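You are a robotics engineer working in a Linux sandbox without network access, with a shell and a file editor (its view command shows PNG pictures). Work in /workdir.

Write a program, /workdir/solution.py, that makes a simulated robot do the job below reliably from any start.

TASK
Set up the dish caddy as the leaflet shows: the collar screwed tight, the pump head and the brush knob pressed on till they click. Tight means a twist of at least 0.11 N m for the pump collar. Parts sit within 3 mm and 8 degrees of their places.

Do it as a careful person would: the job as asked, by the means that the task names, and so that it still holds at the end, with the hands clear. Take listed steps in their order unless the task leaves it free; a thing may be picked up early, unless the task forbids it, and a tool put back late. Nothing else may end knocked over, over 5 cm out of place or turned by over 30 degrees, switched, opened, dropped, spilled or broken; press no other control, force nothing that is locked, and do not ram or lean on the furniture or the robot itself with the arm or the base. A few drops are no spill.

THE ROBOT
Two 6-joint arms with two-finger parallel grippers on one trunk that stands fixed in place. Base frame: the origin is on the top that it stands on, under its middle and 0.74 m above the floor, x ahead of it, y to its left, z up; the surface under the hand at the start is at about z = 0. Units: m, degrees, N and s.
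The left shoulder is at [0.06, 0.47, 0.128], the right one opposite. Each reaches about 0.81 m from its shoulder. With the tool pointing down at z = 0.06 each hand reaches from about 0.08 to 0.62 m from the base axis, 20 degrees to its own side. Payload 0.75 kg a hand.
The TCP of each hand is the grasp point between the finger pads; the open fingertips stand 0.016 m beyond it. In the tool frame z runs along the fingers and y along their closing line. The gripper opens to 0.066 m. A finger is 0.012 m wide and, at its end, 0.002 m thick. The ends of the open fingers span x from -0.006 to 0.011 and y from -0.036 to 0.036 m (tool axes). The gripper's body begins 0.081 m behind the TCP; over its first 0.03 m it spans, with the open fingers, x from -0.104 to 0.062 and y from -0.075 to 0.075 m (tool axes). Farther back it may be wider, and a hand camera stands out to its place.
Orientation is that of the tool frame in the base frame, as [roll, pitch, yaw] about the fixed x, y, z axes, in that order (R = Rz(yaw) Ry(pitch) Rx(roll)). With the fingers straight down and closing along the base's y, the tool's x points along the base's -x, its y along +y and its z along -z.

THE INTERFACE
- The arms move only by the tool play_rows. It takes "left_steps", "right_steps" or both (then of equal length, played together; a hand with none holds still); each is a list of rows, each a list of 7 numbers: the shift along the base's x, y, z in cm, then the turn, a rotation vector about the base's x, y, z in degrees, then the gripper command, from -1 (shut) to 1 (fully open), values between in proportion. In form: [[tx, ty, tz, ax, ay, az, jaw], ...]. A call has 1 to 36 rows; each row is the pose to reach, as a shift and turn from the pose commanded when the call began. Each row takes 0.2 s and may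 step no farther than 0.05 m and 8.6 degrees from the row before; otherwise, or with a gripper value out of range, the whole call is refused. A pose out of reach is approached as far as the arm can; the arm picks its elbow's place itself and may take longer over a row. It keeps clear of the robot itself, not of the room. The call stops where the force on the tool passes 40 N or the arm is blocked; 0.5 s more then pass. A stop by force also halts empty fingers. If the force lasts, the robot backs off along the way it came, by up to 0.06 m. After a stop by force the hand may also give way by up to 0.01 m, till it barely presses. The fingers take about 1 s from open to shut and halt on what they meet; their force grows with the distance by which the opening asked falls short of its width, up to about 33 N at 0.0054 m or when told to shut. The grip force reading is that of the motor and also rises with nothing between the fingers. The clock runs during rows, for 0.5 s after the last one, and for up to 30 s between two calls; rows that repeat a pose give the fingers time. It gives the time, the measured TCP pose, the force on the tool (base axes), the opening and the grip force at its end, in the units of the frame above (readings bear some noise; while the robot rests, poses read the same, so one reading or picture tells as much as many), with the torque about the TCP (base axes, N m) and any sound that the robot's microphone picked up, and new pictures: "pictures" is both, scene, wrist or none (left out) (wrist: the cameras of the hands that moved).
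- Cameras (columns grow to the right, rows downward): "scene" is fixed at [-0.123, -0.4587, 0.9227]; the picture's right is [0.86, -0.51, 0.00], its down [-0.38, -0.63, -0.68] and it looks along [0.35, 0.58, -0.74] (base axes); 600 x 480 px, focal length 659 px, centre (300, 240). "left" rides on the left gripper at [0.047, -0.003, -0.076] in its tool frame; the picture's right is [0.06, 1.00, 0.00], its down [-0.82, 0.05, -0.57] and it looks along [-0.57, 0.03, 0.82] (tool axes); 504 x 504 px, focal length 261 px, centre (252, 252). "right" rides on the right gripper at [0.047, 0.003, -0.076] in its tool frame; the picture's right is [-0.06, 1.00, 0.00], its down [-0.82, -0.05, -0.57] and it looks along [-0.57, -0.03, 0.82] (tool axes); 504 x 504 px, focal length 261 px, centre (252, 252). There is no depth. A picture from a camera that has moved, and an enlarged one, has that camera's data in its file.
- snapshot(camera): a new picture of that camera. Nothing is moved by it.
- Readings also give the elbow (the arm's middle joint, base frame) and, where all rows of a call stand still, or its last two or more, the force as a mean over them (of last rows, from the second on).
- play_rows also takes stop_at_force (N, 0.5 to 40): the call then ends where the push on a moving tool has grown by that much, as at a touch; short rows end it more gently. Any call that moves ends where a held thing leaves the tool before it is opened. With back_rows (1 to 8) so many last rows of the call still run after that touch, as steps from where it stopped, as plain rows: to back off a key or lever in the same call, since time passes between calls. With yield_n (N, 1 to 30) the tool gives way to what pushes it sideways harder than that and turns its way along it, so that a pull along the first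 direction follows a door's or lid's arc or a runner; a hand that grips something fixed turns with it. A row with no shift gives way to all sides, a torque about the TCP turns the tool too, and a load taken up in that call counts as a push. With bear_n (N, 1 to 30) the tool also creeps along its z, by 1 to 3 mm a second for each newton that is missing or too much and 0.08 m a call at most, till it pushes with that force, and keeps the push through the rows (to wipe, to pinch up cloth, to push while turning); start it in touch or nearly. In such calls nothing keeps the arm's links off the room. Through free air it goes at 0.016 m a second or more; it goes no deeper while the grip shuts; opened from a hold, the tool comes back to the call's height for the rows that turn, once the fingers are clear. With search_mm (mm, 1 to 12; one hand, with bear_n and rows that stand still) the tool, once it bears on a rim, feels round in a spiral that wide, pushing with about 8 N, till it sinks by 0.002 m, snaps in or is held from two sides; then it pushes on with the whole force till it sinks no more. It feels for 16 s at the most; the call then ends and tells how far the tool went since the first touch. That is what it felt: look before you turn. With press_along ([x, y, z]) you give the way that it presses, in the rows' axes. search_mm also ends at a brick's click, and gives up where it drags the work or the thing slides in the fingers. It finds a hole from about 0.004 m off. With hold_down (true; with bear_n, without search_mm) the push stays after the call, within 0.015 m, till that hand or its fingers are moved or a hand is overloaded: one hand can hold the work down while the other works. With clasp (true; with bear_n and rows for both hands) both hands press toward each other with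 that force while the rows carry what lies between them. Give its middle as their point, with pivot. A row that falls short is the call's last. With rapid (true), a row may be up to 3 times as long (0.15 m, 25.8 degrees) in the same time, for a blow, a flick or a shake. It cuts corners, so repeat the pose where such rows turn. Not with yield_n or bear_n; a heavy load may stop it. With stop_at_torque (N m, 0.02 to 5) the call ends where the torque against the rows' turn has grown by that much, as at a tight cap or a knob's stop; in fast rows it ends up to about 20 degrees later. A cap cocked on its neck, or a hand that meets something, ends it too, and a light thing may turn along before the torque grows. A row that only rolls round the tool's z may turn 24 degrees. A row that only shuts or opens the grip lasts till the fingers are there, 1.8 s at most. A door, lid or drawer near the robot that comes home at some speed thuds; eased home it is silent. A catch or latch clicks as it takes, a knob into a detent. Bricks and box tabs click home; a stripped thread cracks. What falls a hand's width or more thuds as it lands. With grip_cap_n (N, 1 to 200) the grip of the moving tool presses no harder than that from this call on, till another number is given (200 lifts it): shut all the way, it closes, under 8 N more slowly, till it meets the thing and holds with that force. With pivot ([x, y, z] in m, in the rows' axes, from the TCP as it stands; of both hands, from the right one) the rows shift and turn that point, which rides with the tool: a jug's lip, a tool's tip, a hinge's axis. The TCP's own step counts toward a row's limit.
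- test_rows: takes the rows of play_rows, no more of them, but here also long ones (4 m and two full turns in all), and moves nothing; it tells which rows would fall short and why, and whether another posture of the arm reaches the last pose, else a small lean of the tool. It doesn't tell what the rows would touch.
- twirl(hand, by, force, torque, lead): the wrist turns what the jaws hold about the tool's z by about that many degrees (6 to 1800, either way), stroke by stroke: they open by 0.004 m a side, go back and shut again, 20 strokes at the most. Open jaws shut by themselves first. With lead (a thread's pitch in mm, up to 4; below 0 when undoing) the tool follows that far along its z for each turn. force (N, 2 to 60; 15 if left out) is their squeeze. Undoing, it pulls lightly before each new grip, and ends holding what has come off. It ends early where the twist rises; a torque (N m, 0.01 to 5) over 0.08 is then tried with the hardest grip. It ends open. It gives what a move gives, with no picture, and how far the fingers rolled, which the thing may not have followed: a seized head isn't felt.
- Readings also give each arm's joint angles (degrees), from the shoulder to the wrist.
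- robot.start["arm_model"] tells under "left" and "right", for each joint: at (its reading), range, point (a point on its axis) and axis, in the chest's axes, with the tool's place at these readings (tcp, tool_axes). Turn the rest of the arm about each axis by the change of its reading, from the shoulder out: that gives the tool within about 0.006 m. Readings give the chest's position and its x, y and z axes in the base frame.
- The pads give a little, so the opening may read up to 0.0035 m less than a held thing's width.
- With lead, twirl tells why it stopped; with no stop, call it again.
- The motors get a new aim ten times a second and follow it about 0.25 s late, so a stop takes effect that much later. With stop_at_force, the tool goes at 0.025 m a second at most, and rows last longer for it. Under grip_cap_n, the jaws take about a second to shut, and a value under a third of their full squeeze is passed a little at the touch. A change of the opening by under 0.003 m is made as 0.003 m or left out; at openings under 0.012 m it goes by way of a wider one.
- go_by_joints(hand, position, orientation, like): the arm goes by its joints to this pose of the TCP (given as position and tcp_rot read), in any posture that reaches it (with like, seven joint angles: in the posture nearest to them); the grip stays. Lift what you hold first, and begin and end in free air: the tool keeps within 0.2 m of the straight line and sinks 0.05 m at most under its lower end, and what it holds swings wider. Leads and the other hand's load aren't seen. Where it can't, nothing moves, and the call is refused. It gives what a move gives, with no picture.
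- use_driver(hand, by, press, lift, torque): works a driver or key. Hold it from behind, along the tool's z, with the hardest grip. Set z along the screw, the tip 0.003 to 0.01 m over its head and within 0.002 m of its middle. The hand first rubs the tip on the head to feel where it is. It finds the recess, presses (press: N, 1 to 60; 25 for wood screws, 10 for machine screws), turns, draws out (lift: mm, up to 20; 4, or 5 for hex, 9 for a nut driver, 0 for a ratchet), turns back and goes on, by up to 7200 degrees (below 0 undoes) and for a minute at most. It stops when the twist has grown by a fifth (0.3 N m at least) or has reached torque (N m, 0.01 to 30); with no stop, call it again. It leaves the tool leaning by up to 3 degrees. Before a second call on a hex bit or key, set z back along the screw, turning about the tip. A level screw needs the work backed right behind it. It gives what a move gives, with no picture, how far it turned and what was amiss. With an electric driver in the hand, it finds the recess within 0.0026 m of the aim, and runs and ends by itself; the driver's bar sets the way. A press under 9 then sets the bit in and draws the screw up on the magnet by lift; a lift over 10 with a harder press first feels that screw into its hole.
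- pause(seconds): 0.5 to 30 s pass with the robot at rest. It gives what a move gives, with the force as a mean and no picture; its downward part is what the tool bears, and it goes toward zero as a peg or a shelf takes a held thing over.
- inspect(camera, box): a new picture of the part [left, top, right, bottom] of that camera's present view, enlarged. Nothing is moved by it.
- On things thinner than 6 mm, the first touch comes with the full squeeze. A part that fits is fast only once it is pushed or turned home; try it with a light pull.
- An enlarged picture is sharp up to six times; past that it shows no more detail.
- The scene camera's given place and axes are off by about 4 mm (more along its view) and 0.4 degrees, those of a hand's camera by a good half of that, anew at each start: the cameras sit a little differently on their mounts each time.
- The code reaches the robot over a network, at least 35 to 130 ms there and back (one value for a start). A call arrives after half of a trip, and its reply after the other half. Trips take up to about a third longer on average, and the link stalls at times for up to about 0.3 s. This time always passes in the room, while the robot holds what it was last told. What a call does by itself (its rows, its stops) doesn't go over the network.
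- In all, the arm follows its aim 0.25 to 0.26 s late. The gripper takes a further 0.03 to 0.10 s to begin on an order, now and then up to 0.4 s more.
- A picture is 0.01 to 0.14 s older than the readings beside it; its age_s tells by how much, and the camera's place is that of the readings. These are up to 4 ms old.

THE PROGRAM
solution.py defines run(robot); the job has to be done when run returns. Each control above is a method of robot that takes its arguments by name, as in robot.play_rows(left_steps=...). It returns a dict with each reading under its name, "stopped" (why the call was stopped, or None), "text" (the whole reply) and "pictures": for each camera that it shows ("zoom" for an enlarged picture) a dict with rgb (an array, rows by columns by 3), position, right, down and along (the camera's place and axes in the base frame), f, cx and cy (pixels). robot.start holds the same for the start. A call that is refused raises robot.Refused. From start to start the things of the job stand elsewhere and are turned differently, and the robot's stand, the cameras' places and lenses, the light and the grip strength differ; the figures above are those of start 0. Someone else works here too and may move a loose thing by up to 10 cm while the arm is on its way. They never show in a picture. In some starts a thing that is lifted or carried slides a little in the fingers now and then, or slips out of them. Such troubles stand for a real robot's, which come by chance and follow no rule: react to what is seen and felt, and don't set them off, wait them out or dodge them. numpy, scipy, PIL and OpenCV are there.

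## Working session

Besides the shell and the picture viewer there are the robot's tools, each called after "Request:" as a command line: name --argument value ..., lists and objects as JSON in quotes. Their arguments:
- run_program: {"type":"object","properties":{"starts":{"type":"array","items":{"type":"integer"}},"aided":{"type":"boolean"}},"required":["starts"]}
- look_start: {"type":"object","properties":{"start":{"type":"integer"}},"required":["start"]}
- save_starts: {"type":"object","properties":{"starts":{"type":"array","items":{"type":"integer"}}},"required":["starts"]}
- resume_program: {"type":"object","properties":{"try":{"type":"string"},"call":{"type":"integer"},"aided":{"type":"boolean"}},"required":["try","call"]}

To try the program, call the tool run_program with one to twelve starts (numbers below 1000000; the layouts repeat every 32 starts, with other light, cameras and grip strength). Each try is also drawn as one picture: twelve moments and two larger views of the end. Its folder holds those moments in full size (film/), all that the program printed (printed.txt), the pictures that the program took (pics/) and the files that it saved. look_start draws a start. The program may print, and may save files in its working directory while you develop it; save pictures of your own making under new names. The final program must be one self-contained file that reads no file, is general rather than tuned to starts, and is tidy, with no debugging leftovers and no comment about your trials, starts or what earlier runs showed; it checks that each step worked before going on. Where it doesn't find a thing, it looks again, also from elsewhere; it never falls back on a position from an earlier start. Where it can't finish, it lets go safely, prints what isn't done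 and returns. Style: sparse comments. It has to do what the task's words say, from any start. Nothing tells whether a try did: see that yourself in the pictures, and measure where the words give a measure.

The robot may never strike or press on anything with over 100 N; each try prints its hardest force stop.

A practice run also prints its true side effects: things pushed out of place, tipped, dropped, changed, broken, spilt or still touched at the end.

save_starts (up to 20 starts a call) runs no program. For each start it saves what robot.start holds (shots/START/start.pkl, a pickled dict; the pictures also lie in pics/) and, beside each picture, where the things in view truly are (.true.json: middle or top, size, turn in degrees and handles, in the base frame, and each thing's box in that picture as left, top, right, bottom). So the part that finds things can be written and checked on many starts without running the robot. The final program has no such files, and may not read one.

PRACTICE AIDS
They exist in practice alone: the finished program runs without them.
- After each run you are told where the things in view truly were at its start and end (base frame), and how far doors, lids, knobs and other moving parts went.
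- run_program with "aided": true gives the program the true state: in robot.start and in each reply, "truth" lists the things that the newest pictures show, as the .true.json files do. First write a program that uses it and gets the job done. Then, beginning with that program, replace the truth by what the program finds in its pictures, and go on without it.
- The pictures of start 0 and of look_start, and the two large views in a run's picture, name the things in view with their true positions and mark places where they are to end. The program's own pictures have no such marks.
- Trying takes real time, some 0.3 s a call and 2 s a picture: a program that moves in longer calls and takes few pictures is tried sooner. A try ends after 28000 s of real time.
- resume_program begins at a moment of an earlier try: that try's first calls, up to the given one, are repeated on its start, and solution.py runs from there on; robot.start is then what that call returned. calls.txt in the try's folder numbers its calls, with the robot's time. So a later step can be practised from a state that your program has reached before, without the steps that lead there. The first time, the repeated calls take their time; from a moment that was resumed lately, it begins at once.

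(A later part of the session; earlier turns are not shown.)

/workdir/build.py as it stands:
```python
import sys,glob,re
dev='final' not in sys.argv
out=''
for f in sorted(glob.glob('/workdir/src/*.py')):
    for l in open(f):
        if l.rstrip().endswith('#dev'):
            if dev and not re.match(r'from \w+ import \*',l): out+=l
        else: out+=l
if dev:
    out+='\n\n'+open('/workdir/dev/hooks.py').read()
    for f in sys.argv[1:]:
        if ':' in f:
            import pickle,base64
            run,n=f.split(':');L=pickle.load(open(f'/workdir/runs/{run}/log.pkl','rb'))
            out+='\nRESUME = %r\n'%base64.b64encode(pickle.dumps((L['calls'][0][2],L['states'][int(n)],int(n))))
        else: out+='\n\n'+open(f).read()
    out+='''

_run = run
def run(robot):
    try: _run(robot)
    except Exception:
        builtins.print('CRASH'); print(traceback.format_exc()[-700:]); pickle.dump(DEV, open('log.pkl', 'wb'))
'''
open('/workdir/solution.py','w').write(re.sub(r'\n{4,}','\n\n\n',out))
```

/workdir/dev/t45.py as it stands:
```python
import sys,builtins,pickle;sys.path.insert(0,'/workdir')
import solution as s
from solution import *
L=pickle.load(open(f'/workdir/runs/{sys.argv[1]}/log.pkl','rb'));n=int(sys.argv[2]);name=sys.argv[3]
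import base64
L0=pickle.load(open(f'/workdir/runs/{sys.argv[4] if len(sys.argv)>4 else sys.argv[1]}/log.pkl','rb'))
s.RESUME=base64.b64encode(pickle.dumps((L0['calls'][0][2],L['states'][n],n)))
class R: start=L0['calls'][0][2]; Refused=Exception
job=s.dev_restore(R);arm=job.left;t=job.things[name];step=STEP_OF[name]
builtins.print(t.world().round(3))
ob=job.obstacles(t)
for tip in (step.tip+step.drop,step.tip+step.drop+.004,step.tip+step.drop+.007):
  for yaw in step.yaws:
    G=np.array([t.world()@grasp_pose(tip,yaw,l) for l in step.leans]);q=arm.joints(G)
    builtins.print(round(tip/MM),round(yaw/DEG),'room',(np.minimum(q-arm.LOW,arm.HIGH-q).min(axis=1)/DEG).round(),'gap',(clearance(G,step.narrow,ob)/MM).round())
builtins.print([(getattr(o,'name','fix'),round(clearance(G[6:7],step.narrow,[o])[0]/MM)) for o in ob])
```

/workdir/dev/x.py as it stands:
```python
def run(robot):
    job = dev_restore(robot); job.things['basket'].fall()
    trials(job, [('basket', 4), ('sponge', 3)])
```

```bash
cd /workdir && sed -n 296,425p src/h_job.py; python3 build.py 047_start321:467 dev/x_perch2.py dev/x.py && python3 dev/t45.py 048_start321 476 basket 047_start321 2>&1 | tail -30; cp tmp/final_v10.py solution.py
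```

```text
        starts = self.likely_slides(arm, view, seat.world()[2, 3])
        doubt = 0.2 if thing.shape.height < 0.02 else 0.08
        fits = [(self.refit(view, thing, [was], IN_HAND) + doubt, thing.home)]
        for _ in range(2):
            for start in starts:
                mark = self.refit(view, thing, [start], SLIDING)
                fits.append((mark * (mark > CONVINCING - 0.1), thing.T))
            mark, T = max(fits, key=lambda fit: fit[0])
            starts = slides(arm.hand, (-1.5, 0, 1.5), (-3, 0, 3), (-5, 0, 5)) @ T if mark < 0.8 else []
        mark, T = max(fits, key=lambda fit: fit[0])
        thing.grip(T, PAD)
        if T is fits[0][1]:
            thing.T = was
        else:
            self.check_spin(thing, view)
        dev_note("slide", round(100 * (fits[0][0] - doubt)), round(100 * mark), untwist(inv(pose(PAD)) @ thing.T @ inv(was) @ pose(PAD)) / spread(1, 1, 1, 1))  #dev

    def over(self, arm, seat, height, nudge=(0, 0)):
        """The tool pose that has the held part this far above the seat, and nudged along the hand's x and y."""
        thing = arm.held
        spin = yaw_of(inv(seat.world()) @ thing.world())
        if thing.part.symmetry:
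            spin -= wrap(spin, 2 * np.pi / thing.part.symmetry)
        T = seat.world() @ pose((0, 0, height), yaw=spin) @ inv(thing.T)
        return shifted(T, T[:3, :2] @ nudge * (1, 1, 0))

    def height_over(self, arm, seat):
        return (inv(seat.world()) @ arm.held.world())[2, 3]

    def line_up(self, arm, seat, height, nudge):
        for _ in range(4):
            target, foot = self.over(arm, seat, height, nudge), arm.held.T[:3, 3]
            arm.move(target, within=0.6 * MM, point=foot, tries=4)
            self.look(arm)
            off = arm.miss(self.over(arm, seat, height, nudge), arm.held.T[:3, 3])
            dev_note("offer", height / MM, off / MM)  #dev
            if np.hypot(*off[:2]) < 0.9 * MM:
                return

    def lower(self, arm, seat, gate, end, nudge):
        """Feel the way down through a gate; returns the height that the part has come to."""
        aim = reached = self.height_over(arm, seat)
        deepest = end if end > 0 else -0.002 if arm.hold.loose else -0.009
        while aim > deepest and not arm.clicked:
            lag = reached - aim
            if lag > (0.002 if reached < 0.002 else 0.004):
                break
            free = lag < 0.002 and aim < gate - 0.002
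            aim = max(aim - 0.01, end) if free and aim > end + 0.003 else min(aim - 0.003, gate - 0.001)
            arm.follow(arm.line(self.over(arm, seat, aim, nudge), 0.006))
            reached = self.height_over(arm, seat)
            dev_note("down", aim / MM, arm.miss(self.over(arm, seat, aim), arm.held.T[:3, 3]) / MM, np.array(arm.reply[arm.side + "_force"]))  #dev
        return reached

    def wiggle(self, arm, seat):
        """Circle the held part on the rim that it has caught on."""
        height, angles = self.height_over(arm, seat) - 0.0025, np.linspace(0, 4 * np.pi, 21)[1:]
        radii = 0.0022 * np.sqrt(np.abs(np.sin(angles / 4)))
        arm.follow([arm.joints(self.over(arm, seat, height, nudge) @ inv(arm.hand.T))
                    for nudge in zip(radii * np.cos(angles), radii * np.sin(angles))])
        dev_note("wiggled", height / MM + 2.5, self.height_over(arm, seat) / MM)  #dev

    def put(self, arm, seat, spin):
        """Carry the held part over its seat and let it down until it rests there."""
        thing, top = arm.held, seat.gates[0]
        for _ in range(3):
            self.go(arm, seat.world() @ pose((0, 0, top + 0.024), yaw=spin) @ inv(thing.T), 0.03)
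            view, in_place = self.sight(arm, seat.parent) if seat.parent else (self.look(arm)[0], True)
            if in_place:
                break
        else:
            raise Trouble(f"the {seat.parent.name} doesn't show clearly")
        self.check_slide(arm, view, seat)
        for nudge in NUDGES:
            resting = self.over(arm, seat, seat.drop)
            if seat.parent and clearance(resting[None], arm.width, self.obstacles(thing))[0] < -MM:
                raise Trouble("it has slid in the fingers")
            for gate, end in zip(seat.gates, [*(np.array(seat.gates[1:]) + 0.006), seat.drop]):
                self.line_up(arm, seat, gate + 0.004, nudge)
                reached = self.lower(arm, seat, gate, end, nudge)
                if arm.hold.clicks and seat.parent and not arm.clicked and reached > seat.inside:
                    self.wiggle(arm, seat)
                    reached = self.lower(arm, seat, gate, end, nudge)
                if reached > end + 0.0035:
                    break
            self.check_slide(arm, self.look(arm)[0], seat)
            dev_note("rests at", reached / MM, self.height_over(arm, seat) / MM)  #dev
            if arm.clicked or max(reached, self.height_over(arm, seat) - MM) < seat.inside:
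                return
            arm.retreat(up(arm.hand.world(), top + 0.006 - self.height_over(arm, seat)))
        raise Trouble("it doesn't go in")

    def press(self, arm, target, deepest):
        """Push straight down past a pose until the part under the hand clicks."""
        nudge = np.zeros(3)
        for depth in np.arange(0.004, deepest, 0.002):
            if arm.clicked or arm.push > 32:
                break
            arm.follow(arm.line(shifted(target, nudge - (0, 0, depth)), 0.006))
            nudge[:2] -= 0.6 * arm.miss(target)[:2]
            dev_note("press", depth / MM, arm.miss(target) / MM, np.array(arm.reply[arm.side + "_force"]))  #dev

    def press_on_top(self, arm, thing):
        """Press a part home with the shut fingertips."""
        grasps = np.array([grasp_pose(thing.shape.height, yaw * DEG, 0) for yaw in range(0, 360, 30)])
        poses = thing.world() @ grasps
        cost = posture_costs(arm, [(poses, 0.0), (up(poses, 0.03), 0.0)], self.obstacles(thing))
        arm.opening = 0.03
        self.go(arm, up(poses[cost.argmin()], 0.03), 0.03)
        if not self.sight(arm, thing)[1]:
            raise Trouble("the caddy has been moved")
        target = thing.world() @ grasps[cost.argmin()]
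        arm.grip(0.002, grip_cap_n=200)
        arm.move(up(target, 0.005), within=0.8 * MM)
        self.press(arm, target, 0.018)
        arm.retreat(up(target, 0.04))
        arm.grip(0.03)

    def release(self, arm, seat):
        thing, gripped = arm.held, apply(inv(arm.held.home), PAD)
        arm.relax()
        thing.attach(seat.parent)
        thing.T = on_seat(seat.T, thing.T) if seat.parent else levelled(thing.T)
        arm.held = None
        self.withdraw(arm, arm.hold, gripped)

    def withdraw(self, arm, step, gripped):
        """Open as wide as there is room for, and draw back with the gripped point midway between the fingers."""
        thing, here = self.things[step.name], arm.hand.world()
        openings = np.linspace(step.ajar, min(step.width + 0.032, OPEN), 7)
[[-0.   1.   0.   0.3]
 [-0.7 -0.  -0.7  0.1]
 [-0.7 -0.   0.7  0. ]
 [ 0.   0.   0.   1. ]]
32 90 room [nan nan nan nan nan nan -8. -1.  5. 10. 15. 20. 23.] gap [-10. -13. -13. -13. -13. -13. -11.  -9. -11. -11. -13. -13. -13.]
32 270 room [23. 20. 16. 11.  6. -0. -7. nan nan nan nan nan nan] gap [-13. -13. -13. -13. -11.  -8. -10. -11. -13. -13. -13. -13. -11.]
36 90 room [ nan  nan  nan  nan  nan  nan -11.  -3.   4.   9.  14.  19.  22.] gap [-10. -13. -13. -13. -13. -13. -11.  -8. -10. -11. -13. -13. -13.]
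36 270 room [23. 19. 15. 10.  5. -2. -9. nan nan nan nan nan nan] gap [-13. -13. -13. -13. -11.  -8. -10. -11. -13. -13. -13. -13. -13.]
39 90 room [ nan  nan  nan  nan  nan  nan -13.  -4.   3.   9.  14.  18.  22.] gap [-11. -13. -13. -13. -13. -13. -11.  -8. -10. -11. -13. -13. -13.]
39 270 room [ 23.  19.  14.   9.   4.  -3. -11.  nan  nan  nan  nan  nan  nan] gap [-13. -13. -13. -13. -11.  -8.  -9. -11. -13. -13. -13. -13. -12.]
[('fix', 52), ('fix', 52), ('fix', 52), ('fix', 52), ('fix', 52), ('caddy', 3), ('sponge', -9), ('brush', 41), ('cup', 42), ('holder', 52), ('pump', 52), ('head', 52), ('collar', 52), ('knob', 43), ('bottle', 52)]
```

```bash
cd /workdir && python3 build.py final && python3 -c "import solution" && cp solution.py tmp/final_v11.py && rm -rf tmp/src_v11 && cp -r src tmp/src_v11 && wc solution.py && grep -n "dev_\|DEV\|#dev" solution.py | head; awk 'length>120' solution.py | wc -l
```

```text
  2149  12012 101902 solution.py
0
```

Request:
run_program --starts '[352,353,354,355,356,357,358,359,360,361,362]'

```text
start 352: the program ran to its end; ended at 819 s after 431 calls; force stops 0; side effects: none; picture: runs/049_start352/film.png
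truly, at the start (base frame, m): stoneware caddy middle [0.341, 0.173, 0.017], turned -99.0 degrees; amber soap bottle middle [0.367, 0.381, 0.052], turned -152.0 degrees; soap pump middle [0.241, 0.318, 0.068], turned -87.0 degrees; drip cup middle [0.45, 0.041, 0.013], turned -90.0 degrees; pot brush middle [0.19, 0.078, 0.023], turned 93.0 degrees; sponge basket middle [0.204, -0.063, 0.023], turned -106.0 degrees; dry orange sponge middle [0.359, 0.012, 0.036], turned -25.0 degrees; pump collar middle [0.449, 0.34, 0.008], turned -163.0 degrees; pump head middle [0.229, 0.159, 0.009], turned -87.0 degrees; brush knob middle [0.462, -0.088, 0.014], turned 104.0 degrees; burr ring middle [0.405, -0.415, 0.012], turned -90.0 degrees; shaft bridge middle [0.325, -0.42, 0.008], turned -90.0 degrees; mill case middle [0.365, -0.29, 0.037], turned -90.0 degrees; wooden pump holder middle [0.241, 0.318, 0.023], turned -87.0 degrees; coffee mill leaflet middle [0.614, -0.29, 0.133], turned -90.0 degrees; grounds drawer middle [0.245, -0.292, 0.018], turned 0.0 degrees
truly, at the end (base frame, m): stoneware caddy middle [0.342, 0.172, 0.017], turned -99.0 degrees; amber soap bottle middle [0.353, 0.235, 0.058], turned 171.0 degrees; soap pump middle [0.353, 0.235, 0.079], turned -89.0 degrees; drip cup middle [0.342, 0.168, 0.033], turned 68.0 degrees; pot brush middle [0.341, 0.168, 0.046], turned 99.0 degrees; sponge basket middle [0.33, 0.106, 0.029], turned -99.0 degrees; dry orange sponge middle [0.331, 0.105, 0.045], turned 80.0 degrees; pump collar middle [0.353, 0.235, 0.106], turned -159.0 degrees; pump head middle [0.34, 0.237, 0.138], turned -99.0 degrees; brush knob middle [0.341, 0.168, 0.073], turned -159.0 degrees; mill crank middle [0.255, -0.427, 0.019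], turned -90.0 degrees; shaft bridge middle [0.325, -0.42, 0.008], turned -90.0 degrees; burr ring middle [0.405, -0.415, 0.012], turned -90.0 degrees; mill case middle [0.365, -0.29, 0.037], turned -90.0 degrees; wooden pump holder middle [0.242, 0.318, 0.023], turned -87.0 degrees; grounds drawer middle [0.245, -0.292, 0.018], turned 0.0 degrees
The caddy is set up.

start 353: the program ran to its end; ended at 715 s after 383 calls; force stops 0; side effects: none; picture: runs/049_start353/film.png
truly, at the start (base frame, m): stoneware caddy middle [0.327, 0.169, 0.017], turned -90.0 degrees; amber soap bottle middle [0.33, 0.488, 0.052], turned 4.0 degrees; soap pump middle [0.394, 0.396, 0.068], turned -64.0 degrees; drip cup middle [0.262, 0.372, 0.013], turned -5.0 degrees; pot brush middle [0.45, 0.125, 0.023], turned 58.0 degrees; sponge basket middle [0.431, -0.003, 0.023], turned -85.0 degrees; dry orange sponge middle [0.323, 0.019, 0.036], turned 58.0 degrees; pump collar middle [0.464, 0.366, 0.008], turned -3.0 degrees; pump head middle [0.233, 0.247, 0.009], turned 89.0 degrees; brush knob middle [0.176, -0.011, 0.014], turned 74.0 degrees; burr ring middle [0.405, -0.365, 0.012], turned -90.0 degrees; shaft bridge middle [0.325, -0.37, 0.008], turned -90.0 degrees; mill crank middle [0.255, -0.377, 0.019], turned -90.0 degrees; wooden pump holder middle [0.394, 0.396, 0.023], turned -64.0 degrees; mill case middle [0.365, -0.24, 0.037], turned -90.0 degrees; coffee mill leaflet middle [0.614, -0.24, 0.133], turned -90.0 degrees
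truly, at the end (base frame, m): stoneware caddy middle [0.328, 0.169, 0.017], turned -91.0 degrees; amber soap bottle middle [0.329, 0.232, 0.058], turned -1.0 degrees; soap pump middle [0.329, 0.233, 0.079], turned -99.0 degrees; drip cup middle [0.328, 0.165, 0.033], turned -116.0 degrees; pot brush middle [0.327, 0.165, 0.046], turned 155.0 degrees; sponge basket middle [0.328, 0.101, 0.029], turned 89.0 degrees; dry orange sponge middle [0.326, 0.1, 0.045], turned 89.0 degrees; pump collar middle [0.329, 0.232, 0.106], turned 94.0 degrees; pump head middle [0.316, 0.233, 0.139], turned -90.0 degrees; brush knob middle [0.327, 0.165, 0.073], turned -24.0 degrees; wooden pump holder middle [0.394, 0.395, 0.023], turned -64.0 degrees; mill crank middle [0.255, -0.377, 0.019], turned -90.0 degrees; shaft bridge middle [0.325, -0.37, 0.008], turned -90.0 degrees; burr ring middle [0.405, -0.365, 0.012], turned -90.0 degrees; mill case middle [0.365, -0.24, 0.037], turned -90.0 degrees; grounds drawer middle [0.245, -0.242, 0.018], turned 0.0 degrees
The caddy is set up.

start 354: the program ran to its end; ended at 750 s after 408 calls; force stops 0; side effects: none; picture: runs/049_start354/film.png
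truly, at the start (base frame, m): stoneware caddy middle [0.377, 0.212, 0.017], turned -77.0 degrees; amber soap bottle middle [0.256, 0.088, 0.052], turned -86.0 degrees; soap pump middle [0.345, 0.384, 0.068], turned -107.0 degrees; drip cup middle [0.125, 0.257, 0.013], turned -50.0 degrees; pot brush middle [0.321, -0.021, 0.023], turned 126.0 degrees; sponge basket middle [0.177, 0.139, 0.023], turned -29.0 degrees; dry orange sponge middle [0.413, 0.041, 0.036], turned 137.0 degrees; pump collar middle [0.373, 0.499, 0.008], turned -93.0 degrees; pump head middle [0.275, 0.179, 0.009], turned 168.0 degrees; brush knob middle [0.34, 0.067, 0.014], turned 47.0 degrees; burr ring middle [0.405, -0.365, 0.012], turned -90.0 degrees; shaft bridge middle [0.325, -0.37, 0.008], turned -90.0 degrees; wooden pump holder middle [0.345, 0.384, 0.023], turned -107.0 degrees; mill case middle [0.365, -0.24, 0.037], turned -90.0 degrees; dish caddy leaflet middle [0.566, 0.299, 0.133], turned -90.0 degrees; coffee mill leaflet middle [0.614, -0.24, 0.133], turned -90.0 degrees
truly, at the end (base frame, m): stoneware caddy middle [0.378, 0.212, 0.017], turned -77.0 degrees; amber soap bottle middle [0.364, 0.274, 0.058], turned -77.0 degrees; soap pump middle [0.364, 0.274, 0.079], turned -120.0 degrees; drip cup middle [0.379, 0.208, 0.033], turned -27.0 degrees; pot brush middle [0.379, 0.208, 0.046], turned 19.0 degrees; sponge basket middle [0.393, 0.145, 0.029], turned 103.0 degrees; dry orange sponge middle [0.394, 0.145, 0.045], turned -77.0 degrees; pump collar middle [0.364, 0.274, 0.106], turned -137.0 degrees; pump head middle [0.351, 0.271, 0.138], turned -77.0 degrees; brush knob middle [0.379, 0.208, 0.073], turned -155.0 degrees; wooden pump holder middle [0.345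, 0.384, 0.023], turned -107.0 degrees; mill crank middle [0.255, -0.377, 0.019], turned -90.0 degrees; shaft bridge middle [0.325, -0.37, 0.008], turned -90.0 degrees; burr ring middle [0.405, -0.365, 0.012], turned -90.0 degrees; mill case middle [0.365, -0.24, 0.037], turned -90.0 degrees; dish caddy leaflet middle [0.566, 0.299, 0.133], turned -90.0 degrees
The caddy is set up.

start 355: the program ran to its end; ended at 719 s after 394 calls; force stops 0; side effects: none; picture: runs/049_start355/film.png
truly, at the start (base frame, m): stoneware caddy middle [0.348, 0.218, 0.017], turned -97.0 degrees; amber soap bottle middle [0.195, 0.221, 0.052], turned -17.0 degrees; soap pump middle [0.369, 0.404, 0.068], turned -120.0 degrees; drip cup middle [0.087, 0.237, 0.013], turned 85.0 degrees; pot brush middle [0.165, -0.023, 0.023], turned 165.0 degrees; sponge basket middle [0.237, 0.058, 0.023], turned -110.0 degrees; dry orange sponge middle [0.457, 0.313, 0.036], turned 148.0 degrees; pump collar middle [0.406, 0.52, 0.008], turned 73.0 degrees; pump head middle [0.46, 0.425, 0.009], turned 7.0 degrees; brush knob middle [0.322, 0.056, 0.014], turned 91.0 degrees; burr ring middle [0.405, -0.365, 0.012], turned -90.0 degrees; shaft bridge middle [0.325, -0.37, 0.008], turned -90.0 degrees; mill case middle [0.365, -0.24, 0.037], turned -90.0 degrees; wooden pump holder middle [0.369, 0.404, 0.023], turned -120.0 degrees; coffee mill leaflet middle [0.614, -0.24, 0.133], turned -90.0 degrees; grounds drawer middle [0.245, -0.242, 0.018], turned 0.0 degrees
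truly, at the end (base frame, m): stoneware caddy middle [0.348, 0.217, 0.017], turned -97.0 degrees; amber soap bottle middle [0.357, 0.28, 0.058], turned 83.0 degrees; soap pump middle [0.356, 0.28, 0.079], turned -147.0 degrees; drip cup middle [0.348, 0.213, 0.033], turned 102.0 degrees; pot brush middle [0.348, 0.213, 0.046], turned 52.0 degrees; sponge basket middle [0.34, 0.149, 0.029], turned -97.0 degrees; dry orange sponge middle [0.34, 0.149, 0.045], turned 83.0 degrees; pump collar middle [0.357, 0.28, 0.106], turned 89.0 degrees; pump head middle [0.344, 0.282, 0.139], turned -96.0 degrees; brush knob middle [0.348, 0.213, 0.073], turned 77.0 degrees; wooden pump holder middle [0.369, 0.404, 0.023], turned -120.0 degrees; mill crank middle [0.255, -0.377, 0.019], turned -90.0 degrees; shaft bridge middle [0.325, -0.37, 0.008], turned -90.0 degrees; burr ring middle [0.405, -0.365, 0.012], turned -90.0 degrees; mill case middle [0.365, -0.24, 0.037], turned -90.0 degrees; grounds drawer middle [0.245, -0.242, 0.018], turned 0.0 degrees
The caddy is set up.

start 356: the program ran to its end; ended at 784 s after 438 calls; force stops 0; side effects: none; picture: runs/049_start356/film.png
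truly, at the start (base frame, m): stoneware caddy middle [0.195, 0.225, 0.017], turned 2.0 degrees; amber soap bottle middle [0.344, 0.139, 0.052], turned 91.0 degrees; soap pump middle [0.213, 0.392, 0.068], turned -102.0 degrees; drip cup middle [0.447, 0.358, 0.013], turned -101.0 degrees; pot brush middle [0.135, 0.051, 0.023], turned 52.0 degrees; sponge basket middle [0.443, 0.063, 0.023], turned 99.0 degrees; dry orange sponge middle [0.308, -0.042, 0.036], turned -74.0 degrees; pump collar middle [0.231, 0.087, 0.008], turned -78.0 degrees; pump head middle [0.338, 0.242, 0.009], turned 59.0 degrees; brush knob middle [0.219, 0.031, 0.014], turned -17.0 degrees; burr ring middle [0.405, -0.365, 0.012], turned -90.0 degrees; shaft bridge middle [0.325, -0.37, 0.008], turned -90.0 degrees; wooden pump holder middle [0.213, 0.391, 0.023], turned -102.0 degrees; mill crank middle [0.255, -0.377, 0.019], turned -90.0 degrees; mill case middle [0.365, -0.24, 0.037], turned -90.0 degrees; coffee mill leaflet middle [0.614, -0.24, 0.133], turned -90.0 degrees
truly, at the end (base frame, m): stoneware caddy middle [0.195, 0.224, 0.017], turned 2.0 degrees; amber soap bottle middle [0.131, 0.222, 0.058], turned 91.0 degrees; soap pump middle [0.132, 0.222, 0.079], turned -152.0 degrees; drip cup middle [0.2, 0.224, 0.033], turned -39.0 degrees; pot brush middle [0.2, 0.224, 0.046], turned 67.0 degrees; sponge basket middle [0.263, 0.226, 0.029], turned -177.0 degrees; dry orange sponge middle [0.263, 0.227, 0.045], turned -177.0 degrees; pump collar middle [0.131, 0.222, 0.106], turned -90.0 degrees; pump head middle [0.133, 0.209, 0.139], turned 4.0 degrees; brush knob middle [0.2, 0.224, 0.073], turned -122.0 degrees; mill crank middle [0.255, -0.377, 0.019], turned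 -90.0 degrees; wooden pump holder middle [0.212, 0.391, 0.023], turned -102.0 degrees; shaft bridge middle [0.325, -0.37, 0.008], turned -90.0 degrees; burr ring middle [0.405, -0.365, 0.012], turned -90.0 degrees; mill case middle [0.365, -0.24, 0.037], turned -90.0 degrees; grounds drawer middle [0.245, -0.242, 0.018], turned 0.0 degrees
The caddy is set up.

start 357: the program ran to its end; ended at 922 s after 482 calls; force stops 0; side effects: none; picture: runs/049_start357/film.png
truly, at the start (base frame, m): stoneware caddy middle [0.275, 0.252, 0.017], turned -89.0 degrees; amber soap bottle middle [0.195, 0.083, 0.052], turned -136.0 degrees; soap pump middle [0.331, 0.405, 0.068], turned -124.0 degrees; drip cup middle [0.154, 0.28, 0.013], turned -129.0 degrees; pot brush middle [0.288, -0.066, 0.023], turned 90.0 degrees; sponge basket middle [0.407, 0.125, 0.023], turned -164.0 degrees; dry orange sponge middle [0.305, 0.094, 0.036], turned 68.0 degrees; pump collar middle [0.415, 0.253, 0.008], turned 44.0 degrees; pump head middle [0.188, -0.001, 0.009], turned -118.0 degrees; brush knob middle [0.096, 0.174, 0.014], turned 21.0 degrees; burr ring middle [0.355, -0.365, 0.012], turned -90.0 degrees; wooden pump holder middle [0.331, 0.405, 0.023], turned -124.0 degrees; shaft bridge middle [0.275, -0.37, 0.008], turned -90.0 degrees; mill crank middle [0.205, -0.377, 0.019], turned -90.0 degrees; mill case middle [0.315, -0.24, 0.037], turned -90.0 degrees; coffee mill leaflet middle [0.564, -0.24, 0.133], turned -90.0 degrees
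truly, at the end (base frame, m): stoneware caddy middle [0.275, 0.252, 0.017], turned -90.0 degrees; amber soap bottle middle [0.276, 0.315, 0.058], turned -180.0 degrees; soap pump middle [0.275, 0.315, 0.079], turned -141.0 degrees; drip cup middle [0.276, 0.247, 0.033], turned -71.0 degrees; pot brush middle [0.276, 0.247, 0.046], turned -113.0 degrees; sponge basket middle [0.275, 0.183, 0.029], turned -89.0 degrees; dry orange sponge middle [0.277, 0.183, 0.045], turned 90.0 degrees; pump collar middle [0.276, 0.315, 0.106], turned 153.0 degrees; pump head middle [0.263, 0.315, 0.138], turned -88.0 degrees; brush knob middle [0.276, 0.247, 0.073], turned 59.0 degrees; wooden pump holder middle [0.332, 0.405, 0.023], turned -124.0 degrees; burr ring middle [0.355, -0.365, 0.012], turned -90.0 degrees; shaft bridge middle [0.275, -0.37, 0.008], turned -90.0 degrees; mill crank middle [0.205, -0.377, 0.019], turned -90.0 degrees; mill case middle [0.315, -0.24, 0.037], turned -90.0 degrees; coarse strainer middle [0.25, 0.72, 0.019], turned -90.0 degrees
brush: stopped in row 7 (left hand): the held thing left the tool; the commanded pose is now the measured one
brush: the arm falls short
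basket: stopped in row 10 (left hand): the held thing left the tool; the commanded pose is now the measured one
The caddy is set up.

start 358: the program ran to its end; ended at 705 s after 372 calls; force stops 0; side effects: none; picture: runs/049_start358/film.png
truly, at the start (base frame, m): stoneware caddy middle [0.344, 0.183, 0.017], turned 13.0 degrees; amber soap bottle middle [0.395, 0.358, 0.052], turned 58.0 degrees; soap pump middle [0.264, 0.359, 0.068], turned -98.0 degrees; drip cup middle [0.084, 0.235, 0.013], turned 69.0 degrees; pot brush middle [0.19, 0.185, 0.023], turned 117.0 degrees; sponge basket middle [0.317, 0.021, 0.023], turned -74.0 degrees; dry orange sponge middle [0.291, -0.093, 0.036], turned -179.0 degrees; pump collar middle [0.156, 0.058, 0.008], turned 179.0 degrees; pump head middle [0.412, 0.053, 0.009], turned 93.0 degrees; brush knob middle [0.09, 0.002, 0.014], turned 108.0 degrees; burr ring middle [0.355, -0.415, 0.012], turned -90.0 degrees; shaft bridge middle [0.275, -0.42, 0.008], turned -90.0 degrees; mill case middle [0.315, -0.29, 0.037], turned -90.0 degrees; mill crank middle [0.205, -0.427, 0.019], turned -90.0 degrees; coffee mill leaflet middle [0.564, -0.29, 0.133], turned -90.0 degrees; wooden pump holder middle [0.264, 0.359, 0.023], turned -98.0 degrees
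truly, at the end (base frame, m): stoneware caddy middle [0.344, 0.182, 0.017], turned 13.0 degrees; amber soap bottle middle [0.283, 0.168, 0.058], turned 13.0 degrees; soap pump middle [0.283, 0.168, 0.079], turned -124.0 degrees; drip cup middle [0.349, 0.182, 0.033], turned 147.0 degrees; pot brush middle [0.349, 0.182, 0.046], turned -85.0 degrees; sponge basket middle [0.41, 0.197, 0.029], turned -167.0 degrees; dry orange sponge middle [0.411, 0.197, 0.045], turned -167.0 degrees; pump collar middle [0.283, 0.168, 0.106], turned -175.0 degrees; pump head middle [0.286, 0.156, 0.138], turned 13.0 degrees; brush knob middle [0.349, 0.182, 0.073], turned 148.0 degrees; burr ring middle [0.355, -0.415, 0.012], turned -90.0 degrees; shaft bridge middle [0.275, -0.42, 0.008], turned -90.0 degrees; wooden pump holder middle [0.264, 0.359, 0.023], turned -98.0 degrees; mill crank middle [0.205, -0.427, 0.019], turned -90.0 degrees; mill case middle [0.315, -0.29, 0.037], turned -90.0 degrees; coarse strainer middle [0.25, 0.67, 0.019], turned -90.0 degrees
The caddy is set up.

start 359: the program ran to its end; ended at 804 s after 446 calls; force stops 0; side effects: none; picture: runs/049_start359/film.png
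truly, at the start (base frame, m): stoneware caddy middle [0.384, 0.202, 0.017], turned 160.0 degrees; amber soap bottle middle [0.445, 0.36, 0.052], turned -91.0 degrees; soap pump middle [0.296, 0.37, 0.068], turned -100.0 degrees; drip cup middle [0.181, 0.243, 0.013], turned -102.0 degrees; pot brush middle [0.342, 0.05, 0.023], turned -149.0 degrees; sponge basket middle [0.371, -0.057, 0.023], turned -99.0 degrees; dry orange sponge middle [0.114, 0.144, 0.036], turned 101.0 degrees; pump collar middle [0.211, 0.363, 0.008], turned 90.0 degrees; pump head middle [0.137, 0.34, 0.009], turned -87.0 degrees; brush knob middle [0.413, 0.07, 0.014], turned 149.0 degrees; burr ring middle [0.405, -0.365, 0.012], turned -90.0 degrees; shaft bridge middle [0.325, -0.37, 0.008], turned -90.0 degrees; mill crank middle [0.255, -0.377, 0.019], turned -90.0 degrees; mill case middle [0.365, -0.24, 0.037], turned -90.0 degrees; wooden pump holder middle [0.296, 0.37, 0.023], turned -100.0 degrees; coffee mill leaflet middle [0.614, -0.24, 0.133], turned -90.0 degrees
truly, at the end (base frame, m): stoneware caddy middle [0.384, 0.201, 0.017], turned 160.0 degrees; amber soap bottle middle [0.445, 0.18, 0.058], turned -110.0 degrees; soap pump middle [0.445, 0.179, 0.079], turned -113.0 degrees; drip cup middle [0.381, 0.202, 0.033], turned 173.0 degrees; pot brush middle [0.381, 0.202, 0.046], turned -93.0 degrees; sponge basket middle [0.32, 0.225, 0.029], turned 160.0 degrees; dry orange sponge middle [0.321, 0.225, 0.045], turned 160.0 degrees; pump collar middle [0.445, 0.18, 0.106], turned 74.0 degrees; pump head middle [0.449, 0.191, 0.138], turned 160.0 degrees; brush knob middle [0.381, 0.202, 0.073], turned -155.0 degrees; wooden pump holder middle [0.296, 0.369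, 0.023], turned -100.0 degrees; mill crank middle [0.255, -0.377, 0.019], turned -90.0 degrees; shaft bridge middle [0.325, -0.37, 0.008], turned -90.0 degrees; burr ring middle [0.405, -0.365, 0.012], turned -90.0 degrees; mill case middle [0.365, -0.24, 0.037], turned -90.0 degrees; grounds drawer middle [0.245, -0.242, 0.018], turned 0.0 degrees
The caddy is set up.

start 360: the program ran to its end; ended at 766 s after 429 calls; force stops 0; side effects: none; picture: runs/049_start360/film.png
truly, at the start (base frame, m): stoneware caddy middle [0.305, 0.207, 0.017], turned -124.0 degrees; amber soap bottle middle [0.385, 0.461, 0.052], turned -125.0 degrees; soap pump middle [0.269, 0.353, 0.068], turned -88.0 degrees; drip cup middle [0.364, -0.093, 0.013], turned 29.0 degrees; pot brush middle [0.097, 0.346, 0.023], turned -120.0 degrees; sponge basket middle [0.282, 0.037, 0.023], turned -123.0 degrees; dry orange sponge middle [0.39, 0.0, 0.036], turned -162.0 degrees; pump collar middle [0.107, 0.137, 0.008], turned 145.0 degrees; brush knob middle [0.266, -0.063, 0.014], turned 104.0 degrees; burr ring middle [0.355, -0.415, 0.012], turned -90.0 degrees; shaft bridge middle [0.275, -0.42, 0.008], turned -90.0 degrees; mill case middle [0.315, -0.29, 0.037], turned -90.0 degrees; mill crank middle [0.205, -0.427, 0.019], turned -90.0 degrees; coffee mill leaflet middle [0.564, -0.29, 0.133], turned -90.0 degrees; wooden pump holder middle [0.269, 0.353, 0.023], turned -88.0 degrees; coarse strainer middle [0.25, 0.67, 0.019], turned -90.0 degrees
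truly, at the end (base frame, m): stoneware caddy middle [0.306, 0.206, 0.017], turned -124.0 degrees; amber soap bottle middle [0.343, 0.259, 0.058], turned -124.0 degrees; soap pump middle [0.342, 0.259, 0.079], turned -92.0 degrees; drip cup middle [0.305, 0.202, 0.033], turned -35.0 degrees; pot brush middle [0.304, 0.202, 0.046], turned -134.0 degrees; sponge basket middle [0.268, 0.15, 0.029], turned -124.0 degrees; dry orange sponge middle [0.268, 0.149, 0.045], turned -125.0 degrees; pump collar middle [0.343, 0.259, 0.106], turned -172.0 degrees; pump head middle [0.332, 0.266, 0.139], turned -124.0 degrees; brush knob middle [0.304, 0.202, 0.073], turned -152.0 degrees; burr ring middle [0.355, -0.415, 0.012], turned -90.0 degrees; shaft bridge middle [0.275, -0.42, 0.008], turned -90.0 degrees; wooden pump holder middle [0.269, 0.353, 0.023], turned -88.0 degrees; mill crank middle [0.205, -0.427, 0.019], turned -90.0 degrees; mill case middle [0.315, -0.29, 0.037], turned -90.0 degrees; coarse strainer middle [0.25, 0.67, 0.019], turned -90.0 degrees
The caddy is set up.

start 361: the program ran to its end; ended at 716 s after 390 calls; force stops 0; side effects: none; picture: runs/049_start361/film.png
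truly, at the start (base frame, m): stoneware caddy middle [0.293, 0.155, 0.017], turned -90.0 degrees; amber soap bottle middle [0.375, 0.352, 0.052], turned 108.0 degrees; soap pump middle [0.179, 0.348, 0.068], turned -75.0 degrees; drip cup middle [0.083, 0.149, 0.013], turned 176.0 degrees; pot brush middle [0.388, 0.159, 0.023], turned -132.0 degrees; sponge basket middle [0.178, -0.078, 0.023], turned -97.0 degrees; dry orange sponge middle [0.148, 0.05, 0.036], turned 78.0 degrees; pump collar middle [0.181, 0.137, 0.008], turned -170.0 degrees; pump head middle [0.297, 0.294, 0.009], turned 59.0 degrees; brush knob middle [0.215, -0.017, 0.014], turned -92.0 degrees; burr ring middle [0.355, -0.415, 0.012], turned -90.0 degrees; mill case middle [0.315, -0.29, 0.037], turned -90.0 degrees; coffee mill leaflet middle [0.564, -0.29, 0.133], turned -90.0 degrees; wooden pump holder middle [0.18, 0.348, 0.023], turned -75.0 degrees; grounds drawer middle [0.195, -0.292, 0.018], turned 0.0 degrees; burr shaft middle [0.365, -0.18, 0.052], turned -90.0 degrees
truly, at the end (base frame, m): stoneware caddy middle [0.293, 0.155, 0.017], turned -90.0 degrees; amber soap bottle middle [0.294, 0.218, 0.058], turned 90.0 degrees; soap pump middle [0.294, 0.218, 0.079], turned -40.0 degrees; drip cup middle [0.293, 0.15, 0.033], turned -158.0 degrees; pot brush middle [0.293, 0.15, 0.046], turned -110.0 degrees; sponge basket middle [0.293, 0.087, 0.029], turned -90.0 degrees; dry orange sponge middle [0.294, 0.086, 0.045], turned 90.0 degrees; pump collar middle [0.294, 0.218, 0.106], turned -157.0 degrees; pump head middle [0.281, 0.218, 0.139], turned -90.0 degrees; brush knob middle [0.293, 0.15, 0.073], turned -151.0 degrees; burr ring middle [0.355, -0.415, 0.012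], turned -90.0 degrees; shaft bridge middle [0.275, -0.42, 0.008], turned -90.0 degrees; mill case middle [0.315, -0.29, 0.037], turned -90.0 degrees; wooden pump holder middle [0.18, 0.347, 0.023], turned -75.0 degrees; coffee mill leaflet middle [0.564, -0.29, 0.133], turned -90.0 degrees; coarse strainer middle [0.25, 0.67, 0.019], turned -90.0 degrees
The caddy is set up.

start 362: the program ran to its end; ended at 781 s after 422 calls; force stops 0; side effects: none; picture: runs/049_start362/film.png
truly, at the start (base frame, m): stoneware caddy middle [0.39, 0.177, 0.017], turned -107.0 degrees; amber soap bottle middle [0.369, 0.44, 0.052], turned -98.0 degrees; soap pump middle [0.319, 0.344, 0.068], turned -94.0 degrees; drip cup middle [0.226, 0.273, 0.013], turned -49.0 degrees; pot brush middle [0.154, 0.175, 0.023], turned -94.0 degrees; sponge basket middle [0.261, 0.148, 0.023], turned 153.0 degrees; dry orange sponge middle [0.222, 0.043, 0.036], turned 60.0 degrees; pump collar middle [0.234, 0.372, 0.008], turned 166.0 degrees; pump head middle [0.384, -0.037, 0.009], turned -94.0 degrees; brush knob middle [0.249, -0.034, 0.014], turned 172.0 degrees; burr ring middle [0.405, -0.365, 0.012], turned -90.0 degrees; shaft bridge middle [0.325, -0.37, 0.008], turned -90.0 degrees; mill crank middle [0.255, -0.377, 0.019], turned -90.0 degrees; wooden pump holder middle [0.319, 0.344, 0.023], turned -94.0 degrees; mill case middle [0.365, -0.24, 0.037], turned -90.0 degrees; coffee mill leaflet middle [0.614, -0.24, 0.133], turned -90.0 degrees
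truly, at the end (base frame, m): stoneware caddy middle [0.39, 0.177, 0.017], turned -107.0 degrees; amber soap bottle middle [0.409, 0.238, 0.058], turned -107.0 degrees; soap pump middle [0.408, 0.237, 0.079], turned -95.0 degrees; drip cup middle [0.389, 0.173, 0.033], turned -73.0 degrees; pot brush middle [0.389, 0.172, 0.046], turned -80.0 degrees; sponge basket middle [0.37, 0.111, 0.029], turned -107.0 degrees; dry orange sponge middle [0.37, 0.112, 0.045], turned 73.0 degrees; pump collar middle [0.409, 0.238, 0.106], turned 141.0 degrees; pump head middle [0.396, 0.241, 0.139], turned -106.0 degrees; brush knob middle [0.389, 0.172, 0.073], turned 27.0 degrees; mill crank middle [0.255, -0.377, 0.019], turned -90.0 degrees; wooden pump holder middle [0.32, 0.344, 0.023], turned -94.0 degrees; shaft bridge middle [0.325, -0.37, 0.008], turned -90.0 degrees; burr ring middle [0.405, -0.365, 0.012], turned -90.0 degrees; mill case middle [0.365, -0.24, 0.037], turned -90.0 degrees; grounds drawer middle [0.245, -0.242, 0.018], turned 0.0 degrees
collar: the arm falls short
The caddy is set up.
```

```bash
cd /workdir; cat tmp/ends43.py | head -40; ls runs/049_start357 runs/049_start357/film | head -40; cat runs/049_start357/printed.txt; grep -n "left the tool\|thud" runs/049_start357/calls.txt | head
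```

```text
import numpy as np
E={320:((342,172,-99),(352,235,170),(341,168),(341,169),(331,105,-99),(332,105,80),(340,237,-99)),
321:((328,169,-91),(328,232,-1),(328,165),(327,165),(327,100,89),(327,101,89),(316,232,-90)),
322:((378,212,-77),(364,274,-77),(379,208),(378,209),(394,145,-77),(394,145,-77),(351,271,-77)),
323:((348,217,-97),(356,280,83),(348,213),(348,213),(340,149,-97),(338,150,83),(344,282,-97)),
324:((195,224,2),(132,222,92),(200,224),(199,224),(264,227,-178),(263,227,-178),(132,210,4)),
325:((276,251,-90),(275,315,180),(276,247),(276,247),(276,183,-90),(275,183,90),(264,315,-89)),
326:((344,182,13),(283,168,13),(349,182),(349,182),(411,196,-167),(411,197,-167),(285,156,13)),
327:((384,201,160),(445,179,-110),(381,202),(382,202),(320,225,160),(321,225,-20),(449,191,160)),
328:((306,206,-124),(342,259,-125),(305,203),(305,203),(268,150,-124),(268,151,-124),(332,267,-124)),
329:((293,155,-90),(294,218,90),(293,151),(293,150),(293,86,-90),(293,86,90),(281,218,-90)),
330:((391,177,-107),(409,238,-108),(390,173),(390,173),(370,111,-107),(370,111,73),(397,242,-106))}
w=lambda a,p:(a+p/2)%p-p/2
for s,(c,*ps) in E.items():
    a=np.radians(c[2]);R=np.array([[np.cos(a),np.sin(a)],[-np.sin(a),np.cos(a)]])
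    at=[(-64,0),(4,0),(4,0),(68,0),(68,0),(-64,-12.3)]
    off=[np.hypot(*(R@(np.array(p[:2])-c[:2])-t)) for p,t in zip(ps,at)]
    print(s,np.round(off,1),[w(ps[i][2]-c[2],p) for i,p in((0,90),(3,180),(4,180),(5,360))])
runs/049_start357:
calls.txt
film
film.png
pics
printed.txt
solution.py

runs/049_start357/film:
00_0s.png
01_24s.png
02_61s.png
03_136s.png
04_171s.png
05_219s.png
06_270s.png
07_343s.png
08_429s.png
09_607s.png
10_751s.png
11_922s.png
brush: stopped in row 7 (left hand): the held thing left the tool; the commanded pose is now the measured one
brush: the arm falls short
basket: stopped in row 10 (left hand): the held thing left the tool; the commanded pose is now the measured one
The caddy is set up.
```

View /workdir/runs/049_start357/film.png

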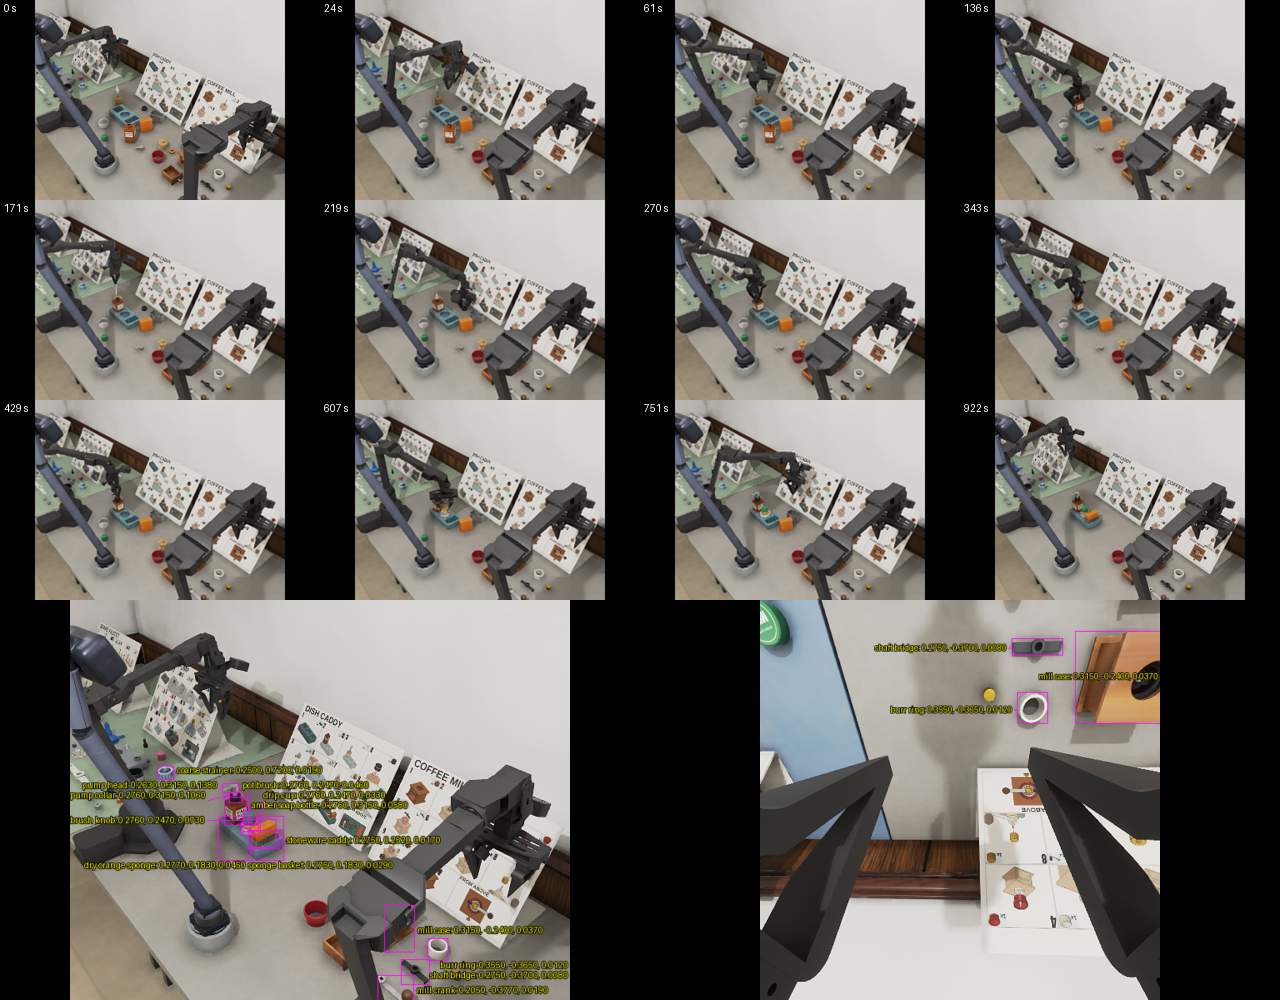

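```bash
cd /workdir && cat > tmp/ends49.py <<'E'
import numpy as np
E={352:((342,172,-99),(353,235,171),(342,168),(341,168),(330,106,-99),(331,105,80),(340,237,-99)),
353:((328,169,-91),(329,232,-1),(328,165),(327,165),(328,101,89),(326,100,89),(316,233,-90)),
354:((378,212,-77),(364,274,-77),(379,208),(379,208),(393,145,103),(394,145,-77),(351,271,-77)),
355:((348,217,-97),(357,280,83),(348,213),(348,213),(340,149,-97),(340,149,83),(344,282,-96)),
356:((195,224,2),(131,222,91),(200,224),(200,224),(263,226,-177),(263,227,-177),(133,209,4)),
357:((275,252,-90),(276,315,-180),(276,247),(276,247),(275,183,-89),(277,183,90),(263,315,-88)),
358:((344,182,13),(283,168,13),(349,182),(349,182),(410,197,-167),(411,197,-167),(286,156,13)),
359:((384,201,160),(445,180,-110),(381,202),(381,202),(320,225,160),(321,225,160),(449,191,160)),
360:((306,206,-124),(343,259,-124),(305,202),(304,202),(268,150,-124),(268,149,-125),(332,266,-124)),
361:((293,155,-90),(294,218,90),(293,150),(293,150),(293,87,-90),(294,86,90),(281,218,-90)),
362:((390,177,-107),(409,238,-107),(389,173),(389,172),(370,111,-107),(370,112,73),(396,241,-106))}
E
sed -n '/^w=/,$p' tmp/ends43.py >> tmp/ends49.py; python3 tmp/ends49.py; head -5 runs/049_start357/calls.txt; grep -n -i "stop\|left" runs/049_start357/calls.txt | cut -c1-200| head; ls runs/049_start357/pics | wc -l
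```

```text
352 [1.  0.6 0.4 1.8 0.4 0.2] [0.0, 0.0, -1.0, 0.0]
353 [1.  0.1 0.9 1.2 1.3 0.8] [0.0, 0.0, 0.0, 1.0]
354 [0.5 0.1 0.1 0.8 1.  0.9] [0.0, 0.0, 0.0, 0.0]
355 [1.3 0.5 0.5 0.6 0.6 0.4] [0.0, 0.0, 0.0, 1.0]
356 [0.2 1.  1.  0.4 0.6 1.6] [-1.0, 1.0, 1.0, 2.0]
357 [1.4 1.4 1.4 1.  2.2 1. ] [0.0, 1.0, 0.0, 2.0]
358 [1.4 1.4 1.4 0.4 0.8 1.6] [0.0, 0.0, 0.0, 0.0]
359 [1.2 0.8 0.8 0.7 1.2 0.7] [0.0, 0.0, 0.0, 0.0]
360 [1.2 1.4 0.7 0.4 0.6 0.4] [0.0, 0.0, -1.0, 0.0]
361 [1.4 1.  1.  0.  1.4 1. ] [0.0, 0.0, 0.0, 0.0]
362 [0.4 0.2 1.2 1.  0.1 1.2] [0.0, 0.0, 0.0, 1.0]
1 3.2 s play_rows
2 6.4 s play_rows
3 8.0 s play_rows
4 10.1 s play_rows
5 11.5 s play_rows
214
```

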